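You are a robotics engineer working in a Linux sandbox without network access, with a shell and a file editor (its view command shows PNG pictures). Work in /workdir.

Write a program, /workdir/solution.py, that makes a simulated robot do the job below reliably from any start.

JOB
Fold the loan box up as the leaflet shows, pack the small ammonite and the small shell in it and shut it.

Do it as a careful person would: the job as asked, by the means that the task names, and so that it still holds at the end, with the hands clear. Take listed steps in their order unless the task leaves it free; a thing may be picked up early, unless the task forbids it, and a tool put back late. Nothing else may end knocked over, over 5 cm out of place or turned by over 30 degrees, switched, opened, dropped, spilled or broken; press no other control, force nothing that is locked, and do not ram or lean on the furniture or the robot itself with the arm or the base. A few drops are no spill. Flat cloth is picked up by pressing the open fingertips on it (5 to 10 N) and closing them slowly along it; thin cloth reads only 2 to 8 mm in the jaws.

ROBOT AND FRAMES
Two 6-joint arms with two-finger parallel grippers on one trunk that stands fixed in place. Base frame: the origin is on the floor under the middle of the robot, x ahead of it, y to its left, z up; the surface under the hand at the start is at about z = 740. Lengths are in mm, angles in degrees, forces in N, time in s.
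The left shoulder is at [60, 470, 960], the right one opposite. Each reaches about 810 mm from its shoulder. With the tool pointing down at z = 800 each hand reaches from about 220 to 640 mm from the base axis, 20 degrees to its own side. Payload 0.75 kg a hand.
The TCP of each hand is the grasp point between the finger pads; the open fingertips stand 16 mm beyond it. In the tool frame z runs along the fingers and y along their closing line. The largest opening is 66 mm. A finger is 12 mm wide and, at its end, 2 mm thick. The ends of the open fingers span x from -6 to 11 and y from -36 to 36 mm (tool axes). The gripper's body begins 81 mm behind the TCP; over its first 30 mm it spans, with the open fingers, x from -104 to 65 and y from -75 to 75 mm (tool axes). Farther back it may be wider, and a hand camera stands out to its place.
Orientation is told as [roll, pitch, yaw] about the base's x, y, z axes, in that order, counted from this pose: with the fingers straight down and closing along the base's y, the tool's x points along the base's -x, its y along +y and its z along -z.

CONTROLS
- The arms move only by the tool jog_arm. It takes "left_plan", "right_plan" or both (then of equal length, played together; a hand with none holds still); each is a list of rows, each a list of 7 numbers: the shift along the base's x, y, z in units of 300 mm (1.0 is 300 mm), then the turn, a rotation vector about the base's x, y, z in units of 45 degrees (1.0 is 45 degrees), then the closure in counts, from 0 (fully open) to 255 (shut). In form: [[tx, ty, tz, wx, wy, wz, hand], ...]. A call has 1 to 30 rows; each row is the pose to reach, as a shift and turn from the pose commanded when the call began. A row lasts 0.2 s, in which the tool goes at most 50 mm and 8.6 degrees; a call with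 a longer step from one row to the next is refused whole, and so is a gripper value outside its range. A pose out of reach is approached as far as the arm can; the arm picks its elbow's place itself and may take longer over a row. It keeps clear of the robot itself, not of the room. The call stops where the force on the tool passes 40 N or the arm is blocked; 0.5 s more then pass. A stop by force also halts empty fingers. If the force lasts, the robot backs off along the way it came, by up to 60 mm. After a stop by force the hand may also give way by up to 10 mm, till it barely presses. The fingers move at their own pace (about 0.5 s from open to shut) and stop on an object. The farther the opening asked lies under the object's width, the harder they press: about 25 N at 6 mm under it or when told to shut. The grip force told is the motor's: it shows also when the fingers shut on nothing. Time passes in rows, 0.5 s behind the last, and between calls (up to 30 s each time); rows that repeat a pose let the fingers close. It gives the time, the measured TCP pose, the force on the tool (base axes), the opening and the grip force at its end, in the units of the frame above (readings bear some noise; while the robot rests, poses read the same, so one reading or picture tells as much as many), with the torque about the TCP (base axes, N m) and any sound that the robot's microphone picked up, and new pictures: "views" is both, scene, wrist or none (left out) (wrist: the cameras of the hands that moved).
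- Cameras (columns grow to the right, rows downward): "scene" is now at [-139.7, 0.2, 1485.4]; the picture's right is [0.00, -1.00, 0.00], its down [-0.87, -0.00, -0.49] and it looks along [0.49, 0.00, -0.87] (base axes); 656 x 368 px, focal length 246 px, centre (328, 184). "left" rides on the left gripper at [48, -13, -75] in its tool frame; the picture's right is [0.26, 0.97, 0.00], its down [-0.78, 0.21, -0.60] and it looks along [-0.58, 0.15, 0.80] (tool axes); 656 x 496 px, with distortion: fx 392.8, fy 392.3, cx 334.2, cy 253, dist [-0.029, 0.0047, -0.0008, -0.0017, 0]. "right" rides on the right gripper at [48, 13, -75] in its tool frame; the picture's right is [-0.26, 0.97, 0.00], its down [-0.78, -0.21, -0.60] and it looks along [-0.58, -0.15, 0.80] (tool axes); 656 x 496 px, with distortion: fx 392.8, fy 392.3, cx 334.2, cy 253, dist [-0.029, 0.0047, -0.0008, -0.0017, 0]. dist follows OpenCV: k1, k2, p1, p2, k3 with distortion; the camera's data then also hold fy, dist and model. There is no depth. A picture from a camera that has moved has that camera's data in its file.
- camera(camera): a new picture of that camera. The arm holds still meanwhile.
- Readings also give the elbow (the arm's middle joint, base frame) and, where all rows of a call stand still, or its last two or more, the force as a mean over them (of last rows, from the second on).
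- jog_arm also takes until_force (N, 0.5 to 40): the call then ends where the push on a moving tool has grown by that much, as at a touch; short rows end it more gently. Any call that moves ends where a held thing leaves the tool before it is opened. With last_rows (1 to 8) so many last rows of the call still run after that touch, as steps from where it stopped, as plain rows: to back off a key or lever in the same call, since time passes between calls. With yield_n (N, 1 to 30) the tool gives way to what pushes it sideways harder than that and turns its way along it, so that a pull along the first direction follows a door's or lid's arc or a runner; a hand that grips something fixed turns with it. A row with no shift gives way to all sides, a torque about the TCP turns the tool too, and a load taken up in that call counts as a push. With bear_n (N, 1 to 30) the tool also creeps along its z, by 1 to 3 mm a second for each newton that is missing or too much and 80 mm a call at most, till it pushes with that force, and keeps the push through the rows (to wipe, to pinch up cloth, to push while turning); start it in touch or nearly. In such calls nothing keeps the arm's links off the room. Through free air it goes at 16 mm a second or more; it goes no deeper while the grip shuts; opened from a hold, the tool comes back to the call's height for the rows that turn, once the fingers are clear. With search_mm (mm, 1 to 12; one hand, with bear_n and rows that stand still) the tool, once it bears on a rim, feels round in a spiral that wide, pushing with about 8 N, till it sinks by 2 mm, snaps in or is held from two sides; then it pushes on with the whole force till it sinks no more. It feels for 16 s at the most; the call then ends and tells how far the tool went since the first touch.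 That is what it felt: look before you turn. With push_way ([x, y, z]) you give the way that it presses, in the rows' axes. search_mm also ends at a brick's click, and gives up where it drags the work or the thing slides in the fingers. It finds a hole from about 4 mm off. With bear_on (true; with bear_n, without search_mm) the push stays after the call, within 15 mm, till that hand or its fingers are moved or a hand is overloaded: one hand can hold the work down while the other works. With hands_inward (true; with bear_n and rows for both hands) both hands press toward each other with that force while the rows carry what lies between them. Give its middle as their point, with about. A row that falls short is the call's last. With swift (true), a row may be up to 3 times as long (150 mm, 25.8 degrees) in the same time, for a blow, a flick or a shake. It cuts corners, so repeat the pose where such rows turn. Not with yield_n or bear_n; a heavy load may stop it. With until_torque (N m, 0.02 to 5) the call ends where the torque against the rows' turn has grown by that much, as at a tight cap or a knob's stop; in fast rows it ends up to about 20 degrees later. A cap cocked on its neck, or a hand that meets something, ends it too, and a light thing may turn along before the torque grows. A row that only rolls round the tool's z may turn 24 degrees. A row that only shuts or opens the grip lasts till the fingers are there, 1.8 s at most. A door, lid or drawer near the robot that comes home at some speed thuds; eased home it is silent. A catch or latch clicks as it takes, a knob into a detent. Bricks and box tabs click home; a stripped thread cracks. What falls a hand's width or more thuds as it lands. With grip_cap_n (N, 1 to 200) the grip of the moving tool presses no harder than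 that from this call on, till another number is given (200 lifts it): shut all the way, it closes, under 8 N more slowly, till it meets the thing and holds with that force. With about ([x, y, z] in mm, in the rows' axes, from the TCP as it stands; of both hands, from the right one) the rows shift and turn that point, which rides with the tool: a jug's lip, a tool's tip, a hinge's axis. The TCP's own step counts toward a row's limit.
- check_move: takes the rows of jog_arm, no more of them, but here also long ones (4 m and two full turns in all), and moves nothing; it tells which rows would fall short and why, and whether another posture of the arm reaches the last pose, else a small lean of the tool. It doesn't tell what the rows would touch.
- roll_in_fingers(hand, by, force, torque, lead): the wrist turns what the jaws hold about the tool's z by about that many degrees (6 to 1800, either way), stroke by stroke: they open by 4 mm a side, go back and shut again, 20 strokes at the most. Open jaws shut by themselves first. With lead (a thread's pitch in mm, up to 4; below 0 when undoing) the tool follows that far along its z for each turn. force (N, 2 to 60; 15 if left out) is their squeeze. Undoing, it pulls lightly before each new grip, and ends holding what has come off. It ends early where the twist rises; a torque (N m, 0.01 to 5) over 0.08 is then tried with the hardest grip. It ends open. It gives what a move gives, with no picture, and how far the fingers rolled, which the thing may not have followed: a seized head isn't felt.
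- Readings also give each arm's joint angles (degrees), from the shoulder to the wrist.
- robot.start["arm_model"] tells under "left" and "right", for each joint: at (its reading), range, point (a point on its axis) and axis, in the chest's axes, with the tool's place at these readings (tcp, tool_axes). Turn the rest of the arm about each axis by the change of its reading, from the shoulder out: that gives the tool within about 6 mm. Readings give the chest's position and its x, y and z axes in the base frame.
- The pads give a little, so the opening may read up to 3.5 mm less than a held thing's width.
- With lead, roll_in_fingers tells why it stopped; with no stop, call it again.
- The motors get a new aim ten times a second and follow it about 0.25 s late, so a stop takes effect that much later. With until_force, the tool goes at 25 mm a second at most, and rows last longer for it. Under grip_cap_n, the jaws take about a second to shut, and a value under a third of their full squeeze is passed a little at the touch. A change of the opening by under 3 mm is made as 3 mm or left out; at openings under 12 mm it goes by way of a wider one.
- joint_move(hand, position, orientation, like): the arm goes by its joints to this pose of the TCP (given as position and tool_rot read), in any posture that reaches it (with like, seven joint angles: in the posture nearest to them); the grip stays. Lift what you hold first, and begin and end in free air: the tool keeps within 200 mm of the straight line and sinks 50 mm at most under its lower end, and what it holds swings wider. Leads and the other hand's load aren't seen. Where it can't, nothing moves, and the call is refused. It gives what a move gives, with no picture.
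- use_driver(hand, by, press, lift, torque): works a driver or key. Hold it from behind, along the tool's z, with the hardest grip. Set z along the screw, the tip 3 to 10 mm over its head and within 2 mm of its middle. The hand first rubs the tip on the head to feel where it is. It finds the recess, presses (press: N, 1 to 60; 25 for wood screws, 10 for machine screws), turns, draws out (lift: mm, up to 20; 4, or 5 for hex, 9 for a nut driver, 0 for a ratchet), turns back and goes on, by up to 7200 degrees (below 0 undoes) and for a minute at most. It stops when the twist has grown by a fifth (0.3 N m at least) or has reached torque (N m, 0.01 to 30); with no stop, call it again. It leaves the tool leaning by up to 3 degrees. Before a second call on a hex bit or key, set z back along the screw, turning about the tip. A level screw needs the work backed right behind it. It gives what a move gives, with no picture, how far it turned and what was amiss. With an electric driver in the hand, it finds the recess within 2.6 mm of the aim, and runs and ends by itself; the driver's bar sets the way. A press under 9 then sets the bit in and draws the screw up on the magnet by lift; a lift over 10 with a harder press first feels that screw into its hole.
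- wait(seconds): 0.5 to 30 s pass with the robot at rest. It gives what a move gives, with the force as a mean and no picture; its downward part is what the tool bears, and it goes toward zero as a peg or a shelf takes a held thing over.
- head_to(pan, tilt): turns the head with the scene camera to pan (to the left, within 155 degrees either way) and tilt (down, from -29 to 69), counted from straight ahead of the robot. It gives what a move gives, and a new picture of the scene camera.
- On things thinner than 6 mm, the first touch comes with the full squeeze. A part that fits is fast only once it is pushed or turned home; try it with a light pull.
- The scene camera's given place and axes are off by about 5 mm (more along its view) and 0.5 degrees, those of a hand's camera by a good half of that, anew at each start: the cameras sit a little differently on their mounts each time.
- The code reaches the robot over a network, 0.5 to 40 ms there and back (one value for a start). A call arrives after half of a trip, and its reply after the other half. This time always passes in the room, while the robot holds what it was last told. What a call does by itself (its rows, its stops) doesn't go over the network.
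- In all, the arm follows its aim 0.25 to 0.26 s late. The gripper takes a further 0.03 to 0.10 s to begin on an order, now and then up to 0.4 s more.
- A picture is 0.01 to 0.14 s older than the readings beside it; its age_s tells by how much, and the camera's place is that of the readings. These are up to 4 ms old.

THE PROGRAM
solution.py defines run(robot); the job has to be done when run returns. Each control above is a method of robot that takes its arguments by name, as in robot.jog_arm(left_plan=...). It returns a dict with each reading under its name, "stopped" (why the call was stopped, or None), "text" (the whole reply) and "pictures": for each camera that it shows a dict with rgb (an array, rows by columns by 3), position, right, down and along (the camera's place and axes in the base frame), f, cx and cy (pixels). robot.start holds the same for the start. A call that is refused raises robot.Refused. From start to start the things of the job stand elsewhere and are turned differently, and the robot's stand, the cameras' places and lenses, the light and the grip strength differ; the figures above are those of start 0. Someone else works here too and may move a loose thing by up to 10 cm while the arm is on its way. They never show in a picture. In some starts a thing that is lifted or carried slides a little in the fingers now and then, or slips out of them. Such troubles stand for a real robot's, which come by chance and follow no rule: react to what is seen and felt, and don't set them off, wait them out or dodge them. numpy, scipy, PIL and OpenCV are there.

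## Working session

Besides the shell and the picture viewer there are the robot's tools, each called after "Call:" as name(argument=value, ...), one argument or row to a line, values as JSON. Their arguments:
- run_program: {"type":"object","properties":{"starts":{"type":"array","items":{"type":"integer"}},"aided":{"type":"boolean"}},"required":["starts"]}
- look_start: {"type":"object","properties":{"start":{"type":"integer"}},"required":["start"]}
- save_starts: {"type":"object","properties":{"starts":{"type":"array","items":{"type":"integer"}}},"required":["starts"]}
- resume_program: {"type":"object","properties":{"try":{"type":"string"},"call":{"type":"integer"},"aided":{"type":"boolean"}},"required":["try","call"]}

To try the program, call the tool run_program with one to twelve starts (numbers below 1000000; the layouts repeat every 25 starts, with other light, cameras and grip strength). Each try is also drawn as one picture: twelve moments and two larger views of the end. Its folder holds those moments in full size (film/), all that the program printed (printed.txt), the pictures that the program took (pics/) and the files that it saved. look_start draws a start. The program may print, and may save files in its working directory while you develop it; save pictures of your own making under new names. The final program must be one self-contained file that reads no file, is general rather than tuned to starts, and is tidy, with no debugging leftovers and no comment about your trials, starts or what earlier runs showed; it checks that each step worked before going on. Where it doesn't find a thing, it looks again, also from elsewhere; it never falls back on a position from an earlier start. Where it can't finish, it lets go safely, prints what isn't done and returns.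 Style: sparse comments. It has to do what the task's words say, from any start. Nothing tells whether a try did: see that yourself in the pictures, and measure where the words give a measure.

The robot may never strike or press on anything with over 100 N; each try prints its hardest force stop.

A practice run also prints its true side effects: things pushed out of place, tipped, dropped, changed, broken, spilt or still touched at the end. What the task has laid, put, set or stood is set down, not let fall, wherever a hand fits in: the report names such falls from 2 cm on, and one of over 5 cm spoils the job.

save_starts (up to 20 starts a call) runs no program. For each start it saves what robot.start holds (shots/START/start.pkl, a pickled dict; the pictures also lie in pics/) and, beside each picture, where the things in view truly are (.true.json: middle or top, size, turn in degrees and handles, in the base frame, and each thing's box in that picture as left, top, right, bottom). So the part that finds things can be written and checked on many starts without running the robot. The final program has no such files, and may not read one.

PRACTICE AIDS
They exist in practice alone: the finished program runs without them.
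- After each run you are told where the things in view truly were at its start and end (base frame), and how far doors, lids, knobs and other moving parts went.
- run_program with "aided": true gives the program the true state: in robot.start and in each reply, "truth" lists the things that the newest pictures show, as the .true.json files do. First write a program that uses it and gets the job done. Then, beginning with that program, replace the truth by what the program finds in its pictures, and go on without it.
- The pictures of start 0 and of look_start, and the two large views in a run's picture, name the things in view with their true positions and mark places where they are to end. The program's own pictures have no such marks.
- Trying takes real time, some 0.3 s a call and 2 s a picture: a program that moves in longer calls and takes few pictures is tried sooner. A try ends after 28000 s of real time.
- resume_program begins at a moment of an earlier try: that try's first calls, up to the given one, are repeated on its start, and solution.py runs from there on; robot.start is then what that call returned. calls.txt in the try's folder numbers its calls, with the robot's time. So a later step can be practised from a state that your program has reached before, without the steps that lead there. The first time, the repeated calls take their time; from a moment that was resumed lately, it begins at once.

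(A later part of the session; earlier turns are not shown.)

```bash
cd /workdir; ls; ls dev src; wc -l src/*.py dev/*.py; cat src/b_box.py
```

```text
__pycache__
dev
m.png
m2.png
mosaic.png
pics
runs
shots
solution.py
src
start0
dev:
ba.py
bacams.pkl
base.py
cal1.pkl
cal8.pkl
calib.py
cat.py
collect.py
dbg.py
exp.py
exp_roll.py
fake.py
geo.py
hull.py
kin.py
lib.py
mk.sh
mosaic.py
ops.py
stiff.py
t.py
top.py
truepose.npy

src:
a_kin.py
b_box.py
c_vision.py
d_rig.py
  107 src/a_kin.py
   92 src/b_box.py
  242 src/c_vision.py
  161 src/d_rig.py
   54 dev/ba.py
   26 dev/base.py
   33 dev/calib.py
    6 dev/cat.py
   32 dev/collect.py
   39 dev/dbg.py
   32 dev/exp.py
   27 dev/exp_roll.py
   23 dev/fake.py
   31 dev/geo.py
   18 dev/hull.py
   27 dev/kin.py
    4 dev/lib.py
   60 dev/mosaic.py
  100 dev/ops.py
   26 dev/stiff.py
    4 dev/t.py
   18 dev/top.py
 1162 total
# ---------------------------------------------------------------- the box
# Box frame: origin in the middle of the floor panel, x to its right side, y to its lid.

CARD = 3.0
HALF_X, HALF_Y, WALL = 81.5, 69.1, 49.2
FRONT_TOP, INNER_TOP, INNER_END = -118.2, -124.9, -172.3
LID_ROOT, LID_END, FLAP_END = 118.1, 246.1, 287.9
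EAR_ROOT, WING_ROOT, WING_END = 65.7, 77.1, 118.4


class Panel:
    """A convex piece of the blank. Its outline starts and ends on its hinge; `cut` marks the free edges."""

    def __init__(self, parent, pivot, outward, outline, cut, marks=()):
        self.parent = parent
        self.pivot = vec(*pivot, 0)
        self.outward = vec(*outward, 0)
        self.axis = np.cross(self.outward, Z)
        self.outline = np.array([(*p, 0) for p in outline], float)
        along = np.roll(self.outline, -1, 0) - self.outline
        self.normals = unit(np.cross(along, Z))
        self.normals *= np.sign(((self.outline - self.outline.mean(0)) * self.normals).sum(1))[:, None]
        edges = [(self.outline[i], self.outline[i] + along[i], self.normals[i]) for i in cut]
        edges += [(vec(*a, 0), vec(*b, 0), vec(*n, 0)) for a, b, n in marks]
        spots = []
        for a, b, n in edges:
            length = np.linalg.norm(b - a)
            spots += [(a + (b - a) * s / length, n) for s in np.linspace(2, length - 2, max(2, int(length / 3)))]
        self.rim, self.rim_normals = np.array(spots).reshape(-1, 2, 3).transpose(1, 0, 2)


def box_panels():
    def both(half):
        return half + [(-x, y) for x, y in reversed(half)]

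    slots = [((s * 27, y), (s * 63, y), (0, n)) for s in (1, -1) for y, n in ((-60.3, -1), (-64.8, 1))]
    tabs = [((s * a, y), (s * b, y), (0, -1)) for s in (1, -1)
            for a, b, y in ((0, 27, INNER_END), (29.5, 60.5, -175.3), (63, 76, INNER_END))]
    panels = {
        "floor": Panel(None, (0, 0), (0, 0), both([(HALF_X, -HALF_Y), (HALF_X, HALF_Y)]), (), slots),
        "front": Panel("floor", (0, -HALF_Y), (0, -1), both([(83.2, -HALF_Y), (83.2, FRONT_TOP)]), (0, 2)),
        "top": Panel("front", (0, FRONT_TOP), (0, -1), both([(79.2, FRONT_TOP), (78.9, INNER_TOP)]), (0, 2)),
        "inner": Panel("top", (0, INNER_TOP), (0, -1), both([(78.9, INNER_TOP), (76.1, INNER_END)]), (0, 2), tabs),
        "back": Panel("floor", (0, HALF_Y), (0, 1), both([(81.7, HALF_Y), (81.7, LID_ROOT)]), (0, 2)),
        "lid": Panel("back", (0, LID_ROOT), (0, 1), both([(77.9, LID_ROOT), (77.9, LID_END)]), ()),
        "flap": Panel("lid", (0, LID_END), (0, 1), both([(72.8, LID_END), (60.8, FLAP_END)]), (0, 1, 2)),
    }
    wing = [(WING_ROOT, 124.9), (85.4, 126.6), (93.7, 132.2), (102.2, 141.6), (110.6, 154.7),
            (WING_END, 170.3), (WING_END, 224.6), (WING_ROOT, 240.7)]
    for s, name in ((1, "right"), (-1, "left")):
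        def mirrored(outline):
            return [(s * x, y) for x, y in outline]

        panels[name + " side"] = Panel("floor", (s * HALF_X, 0), (s, 0), mirrored(
            [(HALF_X, -66.3), (130.9, -66.3), (130.9, 66.3), (HALF_X, 66.3)]), (1,))
        for t, end, reach in ((-1, "front", 125.9), (1, "back", 122.7)):
            ear = [(85, EAR_ROOT), (85, reach), (119, reach), (129, reach - 20.2), (129, EAR_ROOT)]
            panels[f"{name} {end} ear"] = Panel(name + " side", (s * 106.7, t * EAR_ROOT), (0, t),
                                                mirrored([(x, t * y) for x, y in ear]), range(4))
        panels[name + " wing"] = Panel("lid", (s * WING_ROOT, 182.3), (s, 0), mirrored(wing), range(7))
    return panels


PANELS = box_panels()
HINGES = [name for name in PANELS if name != "floor"]


def panel_frames(angles, origin=np.zeros(3), axes=np.eye(3)):
    """For each panel, (R, t) that takes a point of the flat blank to where it is."""
    frames = {"floor": (axes, origin)}
    for name in HINGES:
        panel = PANELS[name]
        R, t = frames[panel.parent]
        fold = rot(panel.axis * angles.get(name, 0.0))
        frames[name] = (R @ fold, t + R @ (panel.pivot - fold @ panel.pivot))
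    return frames


def hidden(points, owner, eye, frames):
    """Which points a panel other than their own hides from the eye."""
    out = np.zeros(len(points), bool)
    for i, (name, (R, t)) in enumerate(frames.items()):
        panel = PANELS[name]
        e, p = (eye - t) @ R, (points - t) @ R
        for face in (-CARD / 2, CARD / 2):
            crosses = ((e[2] - face) * (p[:, 2] - face) < 0) & (np.abs(p[:, 2]) > CARD / 2 + 0.3) & (owner != i)
            hit = e + (p[crosses] - e) * ((e[2] - face) / (e[2] - p[crosses, 2]))[:, None]
            inside = (((hit[:, None] - panel.outline) * panel.normals).sum(2) < 1.0).all(1)
            out[np.flatnonzero(crosses)[inside]] = True
    return out
```

```bash
cd /workdir; cat src/a_kin.py src/d_rig.py
```

```text
"""Folds the loan box, packs the two fossils and shuts it. Lengths in mm, forces in N."""
import cv2
import numpy as np
from scipy.ndimage import map_coordinates
from scipy.spatial.transform import Rotation

TABLE = 740.0
HANDS = ("left", "right")
X, Y, Z = np.eye(3)
rad, deg = np.radians, np.degrees


class Trouble(Exception):
    """A step cannot be finished."""


def vec(*v):
    return np.array(v, float)


def unit(v):
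    return v / np.linalg.norm(v, axis=-1, keepdims=True)


def rot(w):
    return cv2.Rodrigues(np.asarray(w, float))[0]


def rotvec(R):
    return Rotation.from_matrix(R).as_rotvec()


def angle_between(A, B):
    return np.arccos(np.clip(((A * B).sum() - 1) / 2, -1, 1))


def wrap(a):
    return (a + np.pi) % (2 * np.pi) - np.pi


# ---------------------------------------------------------------- kinematics

SIDE = {"left": -1, "right": 1}
UPPER_ARM, ELBOW_BEND, FOREARM, HAND = 305.94, np.arctan2(60, 300), 300.0, 199.7
WRIST_TO_TOOL = np.array([[0, 0, 1.0], [0, 1, 0], [-1, 0, 0]])
DOWN = np.diag([-1.0, 1, -1])


def shoulder(hand):
    return vec(60, -470 * SIDE[hand], 960)


def chain(hand, q):
    """TCP, tool axes, and a point on and the direction of each joint's axis."""
    s, top = SIDE[hand], shoulder(hand)
    waist = rot(Z * s * q[0])
    elbow = top + waist @ rot(Y * (q[1] + ELBOW_BEND)) @ Z * UPPER_ARM
    fore = waist @ rot(Y * (q[1] + q[2] - np.pi / 2))
    wrist = elbow + fore[:, 0] * FOREARM
    rolled = fore @ rot(X * s * q[3])
    pitched = rolled @ rot(Y * q[4])
    R = pitched @ rot(X * s * q[5]) @ WRIST_TO_TOOL
    points = np.array([top, top, elbow, wrist, wrist, wrist])
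    axes = np.array([s * Z, waist[:, 1], waist[:, 1], s * fore[:, 0], rolled[:, 1], s * pitched[:, 0]])
    return wrist + R[:, 2] * HAND, R, points, axes


def forward(hand, q):
    return chain(hand, q)[:2]


def inverse(hand, p, R):
    """Joint angles for a pose; beyond reach, those of the stretched arm."""
    s = SIDE[hand]
    d = p - R[:, 2] * HAND - shoulder(hand)
    azimuth, span = np.arctan2(d[1], d[0]), min(np.linalg.norm(d), UPPER_ARM + FOREARM - 0.1)
    lift = np.arccos((UPPER_ARM ** 2 + span ** 2 - FOREARM ** 2) / (2 * UPPER_ARM * span))
    bend = np.arccos((UPPER_ARM ** 2 + FOREARM ** 2 - span ** 2) / (2 * UPPER_ARM * FOREARM))
    q1 = np.arctan2(np.hypot(d[0], d[1]), d[2]) - lift - ELBOW_BEND
    q2 = np.pi - bend + ELBOW_BEND
    M = (rot(Z * azimuth) @ rot(Y * (q1 + q2 - np.pi / 2))).T @ R @ WRIST_TO_TOOL.T
    return vec(s * azimuth, q1, q2, s * np.arctan2(M[1, 0], -M[2, 0]),
               np.arccos(np.clip(M[0, 0], -1, 1)), s * np.arctan2(M[0, 1], M[0, 2]))


def jacobian(hand, q):
    p, _, points, axes = chain(hand, q)
    return np.vstack([np.cross(axes, p - points).T, axes.T])


def weight_torques(hand, q):
    _, R, points, axes = chain(hand, q)
    links = ((0.8, points[1:3].mean(0), 2), (0.75, points[2:4].mean(0), 3), (0.9, points[3] + R @ vec(-15, 0, 90), 6))
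    return sum((axes * np.cross(at - points, -9.81e-3 * kg * Z)).sum(1) * (np.arange(6) < n) for kg, at, n in links)


def read_pose(reply, hand):
    R = Rotation.from_euler("xyz", reply[hand + "_tool_rot"], degrees=True).as_matrix() @ DOWN
    return vec(*reply[hand + "_position"]), R


def tool_axes(pointing, closing):
    z = unit(vec(*pointing))
    y = unit(vec(*closing) - z * (z @ closing))
    return np.column_stack([np.cross(y, z), y, z])


# ---------------------------------------------------------------- moving

OPEN = 66.0
TIP_Z, TIP_X = 16.2, (-1.5, 8.5)
STIFFNESS = vec(110, 240, 220, 30, 90, 20)  # N m per radian
JOINT_LOW, JOINT_HIGH = rad([-100, -60, 24, -150, 14, -168]), rad([100, 67, 165, 150, 118, 168])


class Pose:
    """Where a hand is truly to be, with its opening and the force it is to exert."""

    def __init__(self, p, R, gap=OPEN, push=(0, 0, 0)):
        self.p, self.R, self.gap, self.push = vec(*p), R, gap, vec(*push)

    def shifted(self, by=(0, 0, 0), gap=None, push=(0, 0, 0)):
        return Pose(self.p + by, self.R, self.gap if gap is None else gap, push)

    def toward(self, other, share):
        return Pose(self.p + (other.p - self.p) * share, rot(rotvec(other.R @ self.R.T) * share) @ self.R,
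                    self.gap + (other.gap - self.gap) * share, self.push + (other.push - self.push) * share)


class Servo:
    """Learns how far each joint of an arm lags its command by friction and weight, and commands that much more."""

    def __init__(self, hand, reply):
        self.hand = hand
        self.q = inverse(hand, *read_pose(reply, hand))
        self.friction, self.sag, self.trim = rad([0.2, 0.7, 0.48, 0.17, 0.15, 0.35]), rad([0, 0.16, 0.14, 0.7, 0, 0.7]), np.zeros(6)
        self.P = np.diag(np.r_[np.zeros(6), rad([0.08, 0.2, 0.15, 0.08, 0.1, 0.12]), rad([0, 0.04, 0.08, 0.4, 0.3, 0.5]), np.zeros(6)] ** 2)
        self.way = np.zeros(6)
        self.aim = forward(hand, self.q - self.sag * weight_torques(hand, self.q))
        self.P[:6, :6] = np.diag(np.r_[3, 3, 4, rad([0.5, 0.5, 0.5])] ** 2)

    def reset(self, reply):
        self.aim, self.way = read_pose(reply, self.hand), np.zeros(6)
        self.P[:6, :] = self.P[:, :6] = 0
        self.P[:6, :6] = np.diag(np.r_[3, 3, 6, rad([0.7, 0.7, 0.7])] ** 2)

    def commands(self, joints, poses, at):
        """What to command, row by row, to pass through these joint angles."""
        aims = []
        self.sliding = np.zeros(6)
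        for q, pose in zip(joints, poses):
            moves = np.abs(q - at) > rad(0.06)
            self.way = np.where(moves, np.sign(q - at), self.way)
            self.sliding = np.where(moves, np.where(self.sliding * self.way < 0, 0, self.sliding) + q - at, self.sliding)
            at = np.where(moves, q, at)
            load = jacobian(self.hand, q)[:3].T @ pose.push / 1000 / STIFFNESS
            aim = q + self.way * self.friction - self.sag * weight_torques(self.hand, q) + self.trim + load
            aims.append(Pose(*forward(self.hand, aim), pose.gap))
        return aims

    def rows(self, aims):
        (p, R), self.aim = self.aim, (aims[-1].p, aims[-1].R)
        return [[*((a.p - p) / 300).tolist(), *(deg(rotvec(a.R @ R.T)) / 45).tolist(),
                 float(np.clip(255 * (1 - a.gap / OPEN), 0, 255))] for a in aims]

    def learn(self, q):
        """Takes in where a move through free air ended."""
        p, R = self.aim
        weight, moved = weight_torques(self.hand, q), min(1.0, np.linalg.norm(q - self.q))
        self.trim *= 1 - moved
        fade = np.r_[np.ones(18), np.full(6, 1 - moved)]
        self.P = self.P * fade * fade[:, None] + np.diag(np.r_[np.zeros(18), np.full(6, rad(0.1) ** 2 * (2 * moved + 0.05))])
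        commanded = inverse(self.hand, p, R)
        turn = np.eye(6)
        turn[3:, 3:] = R
        use = np.abs(self.sliding) > rad(0.1)
        H = np.hstack([-np.linalg.pinv(jacobian(self.hand, commanded)) @ turn, np.diag(self.way), -np.diag(weight), np.eye(6)])[use]
        miss = (commanded - q - self.way * self.friction + self.sag * weight - self.trim)[use]
        spread = H @ self.P @ H.T
        noise = rad(0.08) ** 2
        noise = noise + np.maximum(0, miss ** 2 / 4 - np.diag(spread) - noise)
        gain = self.P @ H.T @ np.linalg.inv(spread + np.diag(noise))
        change = gain @ miss
        self.P = self.P - gain @ H @ self.P
        self.aim = p + change[:3], R @ rot(change[3:6])
        self.friction = np.maximum(self.friction + change[6:12], rad(0.03))
        self.sag, self.trim = self.sag + change[12:18], self.trim + change[18:]


class Rig:
    """The robot, moved in true coordinates."""

    def __init__(self, robot):
        self.robot, self.reply = robot, robot.start
        self.world = World(robot.start)
        self.servo = {hand: Servo(hand, robot.start) for hand in HANDS}
        self.goal = {hand: self.pose(hand) for hand in HANDS}

    def pose(self, hand):
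        return Pose(*self.world.tool(hand, self.servo[hand].q), self.reply[hand + "_finger_gap"])

    def force(self, hand):
        return vec(*self.reply[hand + "_contact_force"])

    def play(self, paths, free=True, **options):
        """Plays one pose per row; tells whether all rows ran."""
        count, aims, rows = max(map(len, paths.values())), {}, {hand: [] for hand in paths}
        for hand, path in paths.items():
            servo, path = self.servo[hand], path + path[-1:] * (count - len(path))
            last, *joints = [self.world.joints(hand, s.p, s.R) for s in (self.goal[hand], *path)]
            aims[hand] = [Pose(*servo.aim, path[0].gap), *servo.commands(joints, path, servo.q if free else last)]
            self.goal[hand] = path[-1]
        for i in range(count):
            n = 1 + int(max(max(np.linalg.norm(a[i + 1].p - a[i].p) / 49, deg(angle_between(a[i + 1].R, a[i].R)) / 8.4)
                            for a in aims.values()))
            for hand, a in aims.items():
                rows[hand] += [a[i].toward(a[i + 1], (k + 1) / n) for k in range(n)]
        count = max(map(len, rows.values()))
        for first in range(0, count, 30):
            plans = {hand + "_plan": self.servo[hand].rows(rows[hand][first:first + 30]) for hand in paths}
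            self.reply = self.robot.jog_arm(**plans, **options)
            stopped = self.reply["stopped"] or "out of reach" in self.reply["text"]
            for hand, servo in self.servo.items():
                q = inverse(hand, *read_pose(self.reply, hand))
                if hand in paths and stopped:
                    servo.reset(self.reply)
                elif hand in paths and free and first + 30 >= count:
                    servo.learn(q)
                servo.q = q
            if stopped:
                self.goal.update({hand: self.pose(hand).shifted(gap=self.goal[hand].gap) for hand in paths})
                return False
        return True

    def between(self, hand, a, b, step):
        """Rows along a straight line, turning the tool the way the joints can."""
        qa, qb = self.world.joints(hand, a.p, a.R), self.world.joints(hand, b.p, b.R)
        turns = [forward(hand, qa + (qb - qa) * s)[1] for s in np.linspace(0, 1, 5)]
        turn = sum(np.linalg.norm(rotvec(A @ B.T)) for A, B in zip(turns, turns[1:]))
        n = int(max(1, np.ceil(np.linalg.norm(b.p - a.p) / step), np.ceil(deg(turn) / min(5.5, step / 2)), np.ceil(abs(b.gap - a.gap) / 22)))
        poses = [a.toward(b, (i + 1) / n) for i in range(n)]
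        if turn > rad(45):
            for i, pose in enumerate(poses):
                pose.R = self.world.tool(hand, qa + (qb - qa) * (i + 1) / n)[1]
        return poses

    def path(self, hand, poses, step):
        return [s for a, b in zip([self.goal[hand], *poses], poses) for s in self.between(hand, a, b, step)]

    def move(self, hand, *poses, step=30.0, free=True, **options):
        return self.play({hand: self.path(hand, poses, step)}, free, **options)

    def settle(self, hand, within=0.8, tries=4):
        for _ in range(tries):
            if np.linalg.norm(self.pose(hand).p - self.goal[hand].p) < within:
                break
            self.play({hand: [self.goal[hand]]})

    def view(self, name):
        return View(name, self.robot.camera(camera=name), self.reply)


def tip(R, gap=0.0, finger=0):
    """From the TCP to the lowest corner of a fingertip (finger: its sign along the tool's y)."""
    share = np.clip(0.5 - 3 * R[2, 0], 0, 1)
    return R @ vec(TIP_X[0] + (TIP_X[1] - TIP_X[0]) * share, finger * gap / 2, TIP_Z)
```

```bash
cd /workdir; cat dev/dbg.py dev/ops.py dev/exp.py dev/mk.sh
```

```text
import pickle
np.set_printoptions(precision=1,suppress=True,linewidth=200)
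class Spy:
    def __init__(s,robot): s.r=robot; s.start=robot.start; s.Refused=robot.Refused; s.log=[]; s.n=0; s.truth={}; s.see(robot.start)
    def see(s,r):
        for t in r.get('truth') or []: s.truth[t['name']]=t
        s.fresh={t['name'] for t in r.get('truth') or []}
    def __getattr__(s,name):
        def f(**kw):
            r=getattr(s.r,name)(**kw); s.n+=1; s.see(r); s.log.append((name,kw,r))
            odd=[l for l in r['text'].split('\n') if not l.startswith(('left_','right_','time','chest','head','left joints','right joints','stops so far'))]
            if odd and odd!=['taken'] and odd!=['']: print(f'   [{s.n}]',' | '.join(odd)[:330])
            return r
        return f
    def folds(s,all=False):
        return {n[9:].replace('right ','r').replace('left ','l'):round(t['now']) for n,t in s.truth.items() if 'now' in t and n.startswith('loan') and (all or n in s.fresh) and abs(t['now'])>.6}
    def box(s):
        t=s.truth.get('loan box'); return (t['centre'],t['yaw'],t['tilt']) if t else (0,0,0)
def save_state(rig,spy,name):
    pickle.dump(dict(world=rig.world.__dict__,servo={h:s.__dict__ for h,s in rig.servo.items()},goal={h:g.__dict__ for h,g in rig.goal.items()}),open(name+'.pkl','wb')); print('STATE',name,'call',spy.n)
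def load_state(rig,path):
    d=pickle.load(open(path,'rb')); rig.world.__dict__.update(d['world'])
    for h in HANDS: rig.servo[h].__dict__.update(d['servo'][h]); rig.goal[h].__dict__.update(d['goal'][h])
def lean(az,tilt,closing):
    a,t=rad(az),rad(tilt); return tool_axes((np.sin(t)*np.cos(a),np.sin(t)*np.sin(a),-np.cos(t)),vec(*closing))
def resume(robot,path):
    spy=Spy(robot); rig=Rig.__new__(Rig); rig.robot=spy; rig.reply=robot.start
    rig.world=World.__new__(World); rig.servo={h:Servo.__new__(Servo) for h in HANDS}; rig.goal={h:Pose.__new__(Pose) for h in HANDS}
    load_state(rig,'/workdir/runs/'+path+'.pkl'); return spy,rig
def fresh(robot,cal='cal1'):
    spy=Spy(robot); rig=Rig(spy); rig.world.x,rig.world.P=pickle.load(open(f'/workdir/dev/{cal}.pkl','rb'))
    rig.goal={h:rig.pose(h) for h in HANDS}; return spy,rig
def natural(w,hand,p,R):
    """of the two ways round, the one with the wrist less rolled"""
    return min((R,R@rot(Z*np.pi)),key=lambda A: abs(w.joints(hand,p,A)[5]+w.joints(hand,p,A)[3]*np.cos(w.joints(hand,p,A)[4])))
def travel(rig,hand,pose,height=860,above=25):
    a=rig.goal[hand]; up=lambda s: s.shifted(Z*max(0,height-s.p[2]))
    rig.move(hand,up(a),up(pose),pose.shifted(Z*above),step=40)
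PARK={'left':Pose((320,330,950),DOWN),'right':Pose((320,-400,950),DOWN)}
class Crease:
    def __init__(self, world, name, along=0.0):
        panel = PANELS[name]
        R, t = world.frames()[panel.parent]
        self.out, self.up = R @ panel.outward, R[:, 2]
        self.axis = np.cross(self.out, self.up)
        self.origin = t + R @ panel.pivot + along * self.axis
    def ray(self, a): return self.out * np.cos(rad(a)) + self.up * np.sin(rad(a))
    def at(self, r, a): return self.origin + r * self.ray(a)
class Finger:
    def __init__(s,hand,R,outward=None):
        s.hand,s.R=hand,R; s.which=0 if outward is None else np.sign(R[:,1]@outward)
    def at(s,p,push=(0,0,0),gap=OPEN):
        gap=gap*abs(s.which); return Pose(p-tip(s.R,gap,s.which),s.R,gap,push)
class Lab:
    def __init__(s,spy,rig): s.spy,s.rig,s.w=spy,rig,rig.world; s.held=None
    def loc(s,p): o,B=s.w.box(); return (p-o)@B
    def show(s,tag,f=None):
        t=''
        if f: p=s.rig.pose(f.hand); t=f"tip {s.loc(p.p+tip(p.R,p.gap,f.which))} F {s.rig.force(f.hand)@s.w.box()[1]}"
        print(tag,t,s.news(),*s.spy.box())
    def news(s):
        now=s.spy.folds(True); old=getattr(s,'old',{}); s.old=now
        return ' '.join(f'{k}={now.get(k,0)}' for k in {**old,**now} if now.get(k,0)!=old.get(k,0))
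    def truth(s,spread=1.0):
        names={'front':'front wall','top':'wall top','inner':'inner wall','back':'back wall','flap':'lid flap','left wing':'left lid wing','right wing':'right lid wing'}
        for n in HINGES:
            t=s.spy.truth.get('loan box '+names.get(n,n))
            if t: s.w.assume_fold(n,t['now'],spread if abs(t['now'])>1 else .3)
    def look(s,hand,spread=3):
        v=s.rig.view(hand); s.truth(); b=s.w.x[BOX]; s.w.assume_box(b[0],b[1],b[5],spread); s.w.quality=(0,0)
        print('look',s.w.update(v),*s.w.quality,s.w.x[BOX][:2],round(deg(s.w.x[BOX][5]),1),*s.spy.box())
    def posture(s,hand,p,toward,leaning,closing):
        z=toward*np.sin(rad(leaning))-Z*np.cos(rad(leaning)); return natural(s.w,hand,p,tool_axes(z,closing))
    def hold(s,hand,x,y,leaning=40,force=20,height=830):
        o,B=s.w.box(); p=o+B@vec(x,y,1.5); f=Finger(hand,s.posture(hand,p,Y*SIDE[hand],leaning,X))
        travel(s.rig,hand,f.at(p),height,6); s.rig.settle(hand,1.5)
        s.rig.move(hand,f.at(p,-force*Z),step=3,free=False); s.held=(f,p,force)
    def brace(s,back=0*Z): f,p,force=s.held; return f.at(p,-force*Z+back)
    def holding(s,hand,force=20):
        g=s.rig.goal[hand]; s.held=(Finger(hand,g.R),g.p+tip(g.R),force)
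    def shift(s,x,y):
        f,p,force=s.held; o,B=s.w.box(); d=vec(x,y,o[2])-o
        s.rig.move(f.hand,f.at(p,-10*Z),f.at(p+d*.1,-10*Z+unit(d)*2.6),f.at(p+d,-10*Z+unit(d)*2.6),f.at(p+d,-force*Z),step=6,free=False)
        g=s.rig.pose(f.hand); q=g.p+tip(g.R); s.held=(f,vec(q[0],q[1],p[2]),force); s.rig.move(f.hand,s.brace(),free=False)
        s.w.assume_box(*(o+q-p)[:2],s.w.x[BOX][5],5); s.show('shifted',f)
    def release(s):
        f,p,_=s.held; s.rig.move(f.hand,f.at(p),f.at(p+Z*30),step=8,free=False); s.held=None
    def drag(s,x,y,yaw,spots):
        o,B=s.w.box(); o2,B2=vec(x,y,o[2]),rot(Z*yaw); fs={}
        for h,at in spots.items():
            fs[h]=f=Finger(h,s.posture(h,o,Y*SIDE[h],25,X)); travel(s.rig,h,f.at(o+B@vec(*at,1.5)),830,6)
        def at(k,force,dz=0): 
            Bk=rot(rotvec(B2@B.T)*k)@B; return {h:fs[h].at(o+(o2-o)*k+Bk@vec(*a,1.5+dz),-force*Z) for h,a in spots.items()}
        n=int(max(np.linalg.norm(at(1,0)[h].p-at(0,0)[h].p) for h in spots)/6)+2
        rows=[at(0,0,3),at(0,0),at(0,5),at(0,10),at(0,10)]+[at(k,10) for k in np.linspace(0,1,n)]+[at(1,10),at(1,5),at(1,0),at(1,0,5),at(1,0,15),at(1,0,35)]
        s.rig.play({h:[r[h] for r in rows] for h in spots},free=False); s.w.assume_box(x,y,yaw,6); s.show('dragged')
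    def edge_finger(s,hand,c,leaning=20,tilt=9):
        along=c.axis*np.sign(c.axis@(c.origin-shoulder(hand)))
        return Finger(hand,rot(-c.axis*rad(tilt))@s.posture(hand,c.origin,along,leaning,c.out),c.out)
    def lift(s,f,c,L,radial,up,to=45):
        rig,h,H=s.rig,f.hand,s.held[0].hand
        travel(rig,h,f.at(c.at(L+8,0)+Z*4),830,0); rig.settle(h)
        e=lambda a,push,dz,lift=0,r=L: f.at(c.at(r,a)+Z*dz,lift*c.ray(a+90)-push*c.ray(a))
        rig.play({h:[e(0,0,-3,r=L+6)]*2+[e(0,4,-3)]*2},free=False); s.show('in',f)
        arc=[e(0,radial*k,-3) for k in (.55,.85,1)]+[e(a,radial,-1,up*min(1,a/15)) for a in range(3,to+1,3)]
        rig.play({h:arc,H:[s.brace(c.out*radial*k) for k in (.2,.4,.55)]},free=False); s.show('arc',f)
        rig.play({h:[e(to,radial*k,0,up*.75) for k in (.65,.3,0)]+[e(to-5,0,0,r=L+13)]*2,H:[s.brace(c.out*radial*k) for k in (.35,.15,0)]},free=False)
        rig.move(h,f.at(c.at(L+12,0)+Z*5),step=10); s.show('beside',f)
    def ride(s,f,c,L,a,force,r):
        if a>80: return f.at(c.at(r,a)-c.ray(a+90)*1.5,c.ray(a+90)*force,np.interp(a,(80,130),(OPEN,30)))
        depth=min(L-r,L*np.sin(rad(a))-3)
        return f.at(c.at(L,a)+f.R[:,2]*0-c.ray(80)*depth,c.ray(155)*force/np.sin(rad(min(90,a+25))))
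    def sweep(s,f,c,L,a0,a1,force,r):
        s.rig.move(f.hand,*[s.ride(f,c,L,a,force,r) for a in np.linspace(a0,a1,int(abs(a1-a0)/10)+2)],step=8,free=False); s.show(a1,f)
    def back(s,f,c,L,a0,a1,r):
        s.rig.move(f.hand,*[f.at(c.at(r,a)-c.ray(a+90)*1.5,gap=np.interp(a,(80,130),(OPEN,30))) for a in np.linspace(a0,a1,int(abs(a1-a0)/10)+2)],step=8,free=False)
        s.rig.move(f.hand,s.rig.goal[f.hand].shifted(Z*45))
    def ear(s,hand,name,flip,to=150,wait=20,r=36):
        side=PANELS[name].parent; was=s.w.angle(side); s.w.assume_fold(side,85,0); c=Crease(s.w,name); s.w.assume_fold(side,was,1)
        down=-c.axis*np.sign(c.axis[2]); R=tool_axes(down,c.up)
        if (R[:,0]@c.out>0)==flip: R=R@rot(Z*np.pi)
        def at(a,gap=0): A=rot(c.axis*rad(a))@R; return Pose(c.at(r,a)-A@vec(3.5,0,TIP_Z),A,gap)
        print('q6',[round(deg(s.w.joints(hand,at(a).p,at(a).R)[5])) for a in (0,to)])
        f=Finger(hand,R)
        travel(s.rig,hand,at(0,40),850,35); s.rig.settle(hand,1.5); s.rig.move(hand,at(0,40),step=10)
        s.rig.play({hand:[at(0)]*6},free=False,grip_cap_n=16); print('gap',s.rig.reply[hand+'_finger_gap'],end=' '); s.show('grip',f)
        for a0,a1 in ((0,90),(90,to)):
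            s.rig.play({hand:[at(a) for a in np.linspace(a0,a1,int((a1-a0)/7)+2)[1:]]},free=False); print('gap',s.rig.reply[hand+'_finger_gap'],end=' '); s.show(a1,f)
        s.spy.wait(seconds=wait)
        s.rig.play({hand:[at(a) for a in np.linspace(to,88,10)]+[at(88,30)]*3},free=False,grip_cap_n=200); s.rig.move(hand,s.rig.goal[hand].shifted(Z*50)); s.show('rest')
    def need(s,name,least):
        if type(s.spy.r).__name__!='Fake' and s.spy.truth['loan box '+name]['now']<least: raise SystemExit
    def roll_pose(s,hand,c,beta,force=0,squeeze=0,rho=32):
        way=lambda b: c.ray(90+b)
        p=c.at(49.1,90)+6.7*way(beta/2)+rho*way(beta)-1.5*way(beta+90)
        tilt=np.interp(beta,(90,150),(25,0)); R=rot(-c.axis*rad(tilt))@s.posture(hand,c.origin,X,0,c.out)
        f=Finger(hand,R,-c.out); u=-(p-c.origin)@c.out
        gap=min(OPEN,(u+1.5)/np.cos(rad(tilt)))-squeeze if beta>=90 else np.interp(beta,(30,90),(60,43))
        return f,f.at(p,way(beta+90)*force,gap)
def run(robot):
    spy,rig=resume(robot,'028_start1/b'); w=rig.world; L=Lab(spy,rig); h='left'; L.holding('right',22)
    view=Pose((345,130,870),natural(w,'left',vec(345,130,870),lean(-85,0,X)))
    c=Crease(w,'front'); R0=L.posture(h,c.origin,X,0,c.out); f=Finger(h,R0)
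    def pinch(a,t,gap=0,back=0):
        R=rot(c.axis*rad(a+t-90))@R0
        return Pose(c.at(49.1,a)+c.ray(a+t)*(2+back)-R@vec(3.5,0,TIP_Z),R,gap)
    rig.move(h,pinch(43,12,40,70)); rig.move(h,pinch(43,12,40,0),step=12); rig.settle(h)
    rig.play({h:[pinch(43,12)]*6},free=False,grip_cap_n=25); print('gap',rig.reply['left_finger_gap'],end=' '); L.show('grip',f)
    for (a0,t0),(a1,t1) in (((43,12),(50,35)),((50,35),(50,70))):
        rig.play({h:[pinch(a0+(a1-a0)*k,t0+(t1-t0)*k) for k in np.linspace(0,1,8)[1:]]},free=False); print('gap',rig.reply['left_finger_gap'],end=' '); L.show(t1,f)
    spy.wait(seconds=4)
    rig.play({h:[pinch(50,t) for t in (62,54,46,38)]+[pinch(50,38,30)]*3+[pinch(50,38,30,b) for b in (20,40,60,75)]},free=False,grip_cap_n=200); L.show('rest',f)
    rig.move(h,view.shifted(vec(0,40,30))); L.look(h); save_state(rig,spy,'a')
    def roof(a,beta,force=0,tilt=25,gap=60,rho=34):
        top=min(beta*.8,90); way=lambda b: c.ray(a+b)
        p=c.at(49.1,a)+6.7*way(top)+rho*way(beta)-1.5*way(beta+90)
        return Finger(h,rot(-c.axis*rad(tilt))@R0,-c.out).at(p,way(beta+90)*force,gap)
    f=Finger(h,R0,-c.out)
    travel(rig,h,roof(40,35),870,0)
    rig.move(h,*[roof(a,50,2) for a in range(50,91,10)],step=10,free=False); L.show('up',f)
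    rig.move(h,*[roof(90,b,3.5,gap=50) for b in (60,70,80,90)],step=10,free=False); L.show('roof',f); spy.camera(camera='left')
    def down(z,tilt,gap,force=4,u=None): return Finger(h,rot(-c.axis*rad(tilt))@R0,c.out).at(c.origin+c.out*3+Z*(z-gap*np.sin(rad(tilt))),-Z*force,gap)
    for z,tilt,gap in ((44,20,43),(36,12,38),(28,5,35),(20,0,34)):
        rig.move(h,down(z,tilt,gap),step=5,free=False); print('gap',rig.reply['left_finger_gap'],end=' '); L.show(z,f)
    spy.camera(camera='left')
    for gap in (24,14,0):
        rig.play({h:[down(18,0,max(gap,9),3).shifted(gap=gap,push=-3*Z)]*4},free=False); print('gap',rig.reply['left_finger_gap'],end=' '); L.show('squeeze',f)
    save_state(rig,spy,'c')
    rig.play({h:[rig.goal[h].shifted(gap=30)]*4},free=False); L.show('open',f)
    rig.move(h,rig.goal[h].shifted(Z*60),view); L.look(h); L.show('end')
    save_state(rig,spy,'d')
#!/bin/bash
cd /workdir; cat src/*.py dev/dbg.py dev/ops.py dev/${1:-exp}.py > solution.py; python3 -m py_compile solution.py
```

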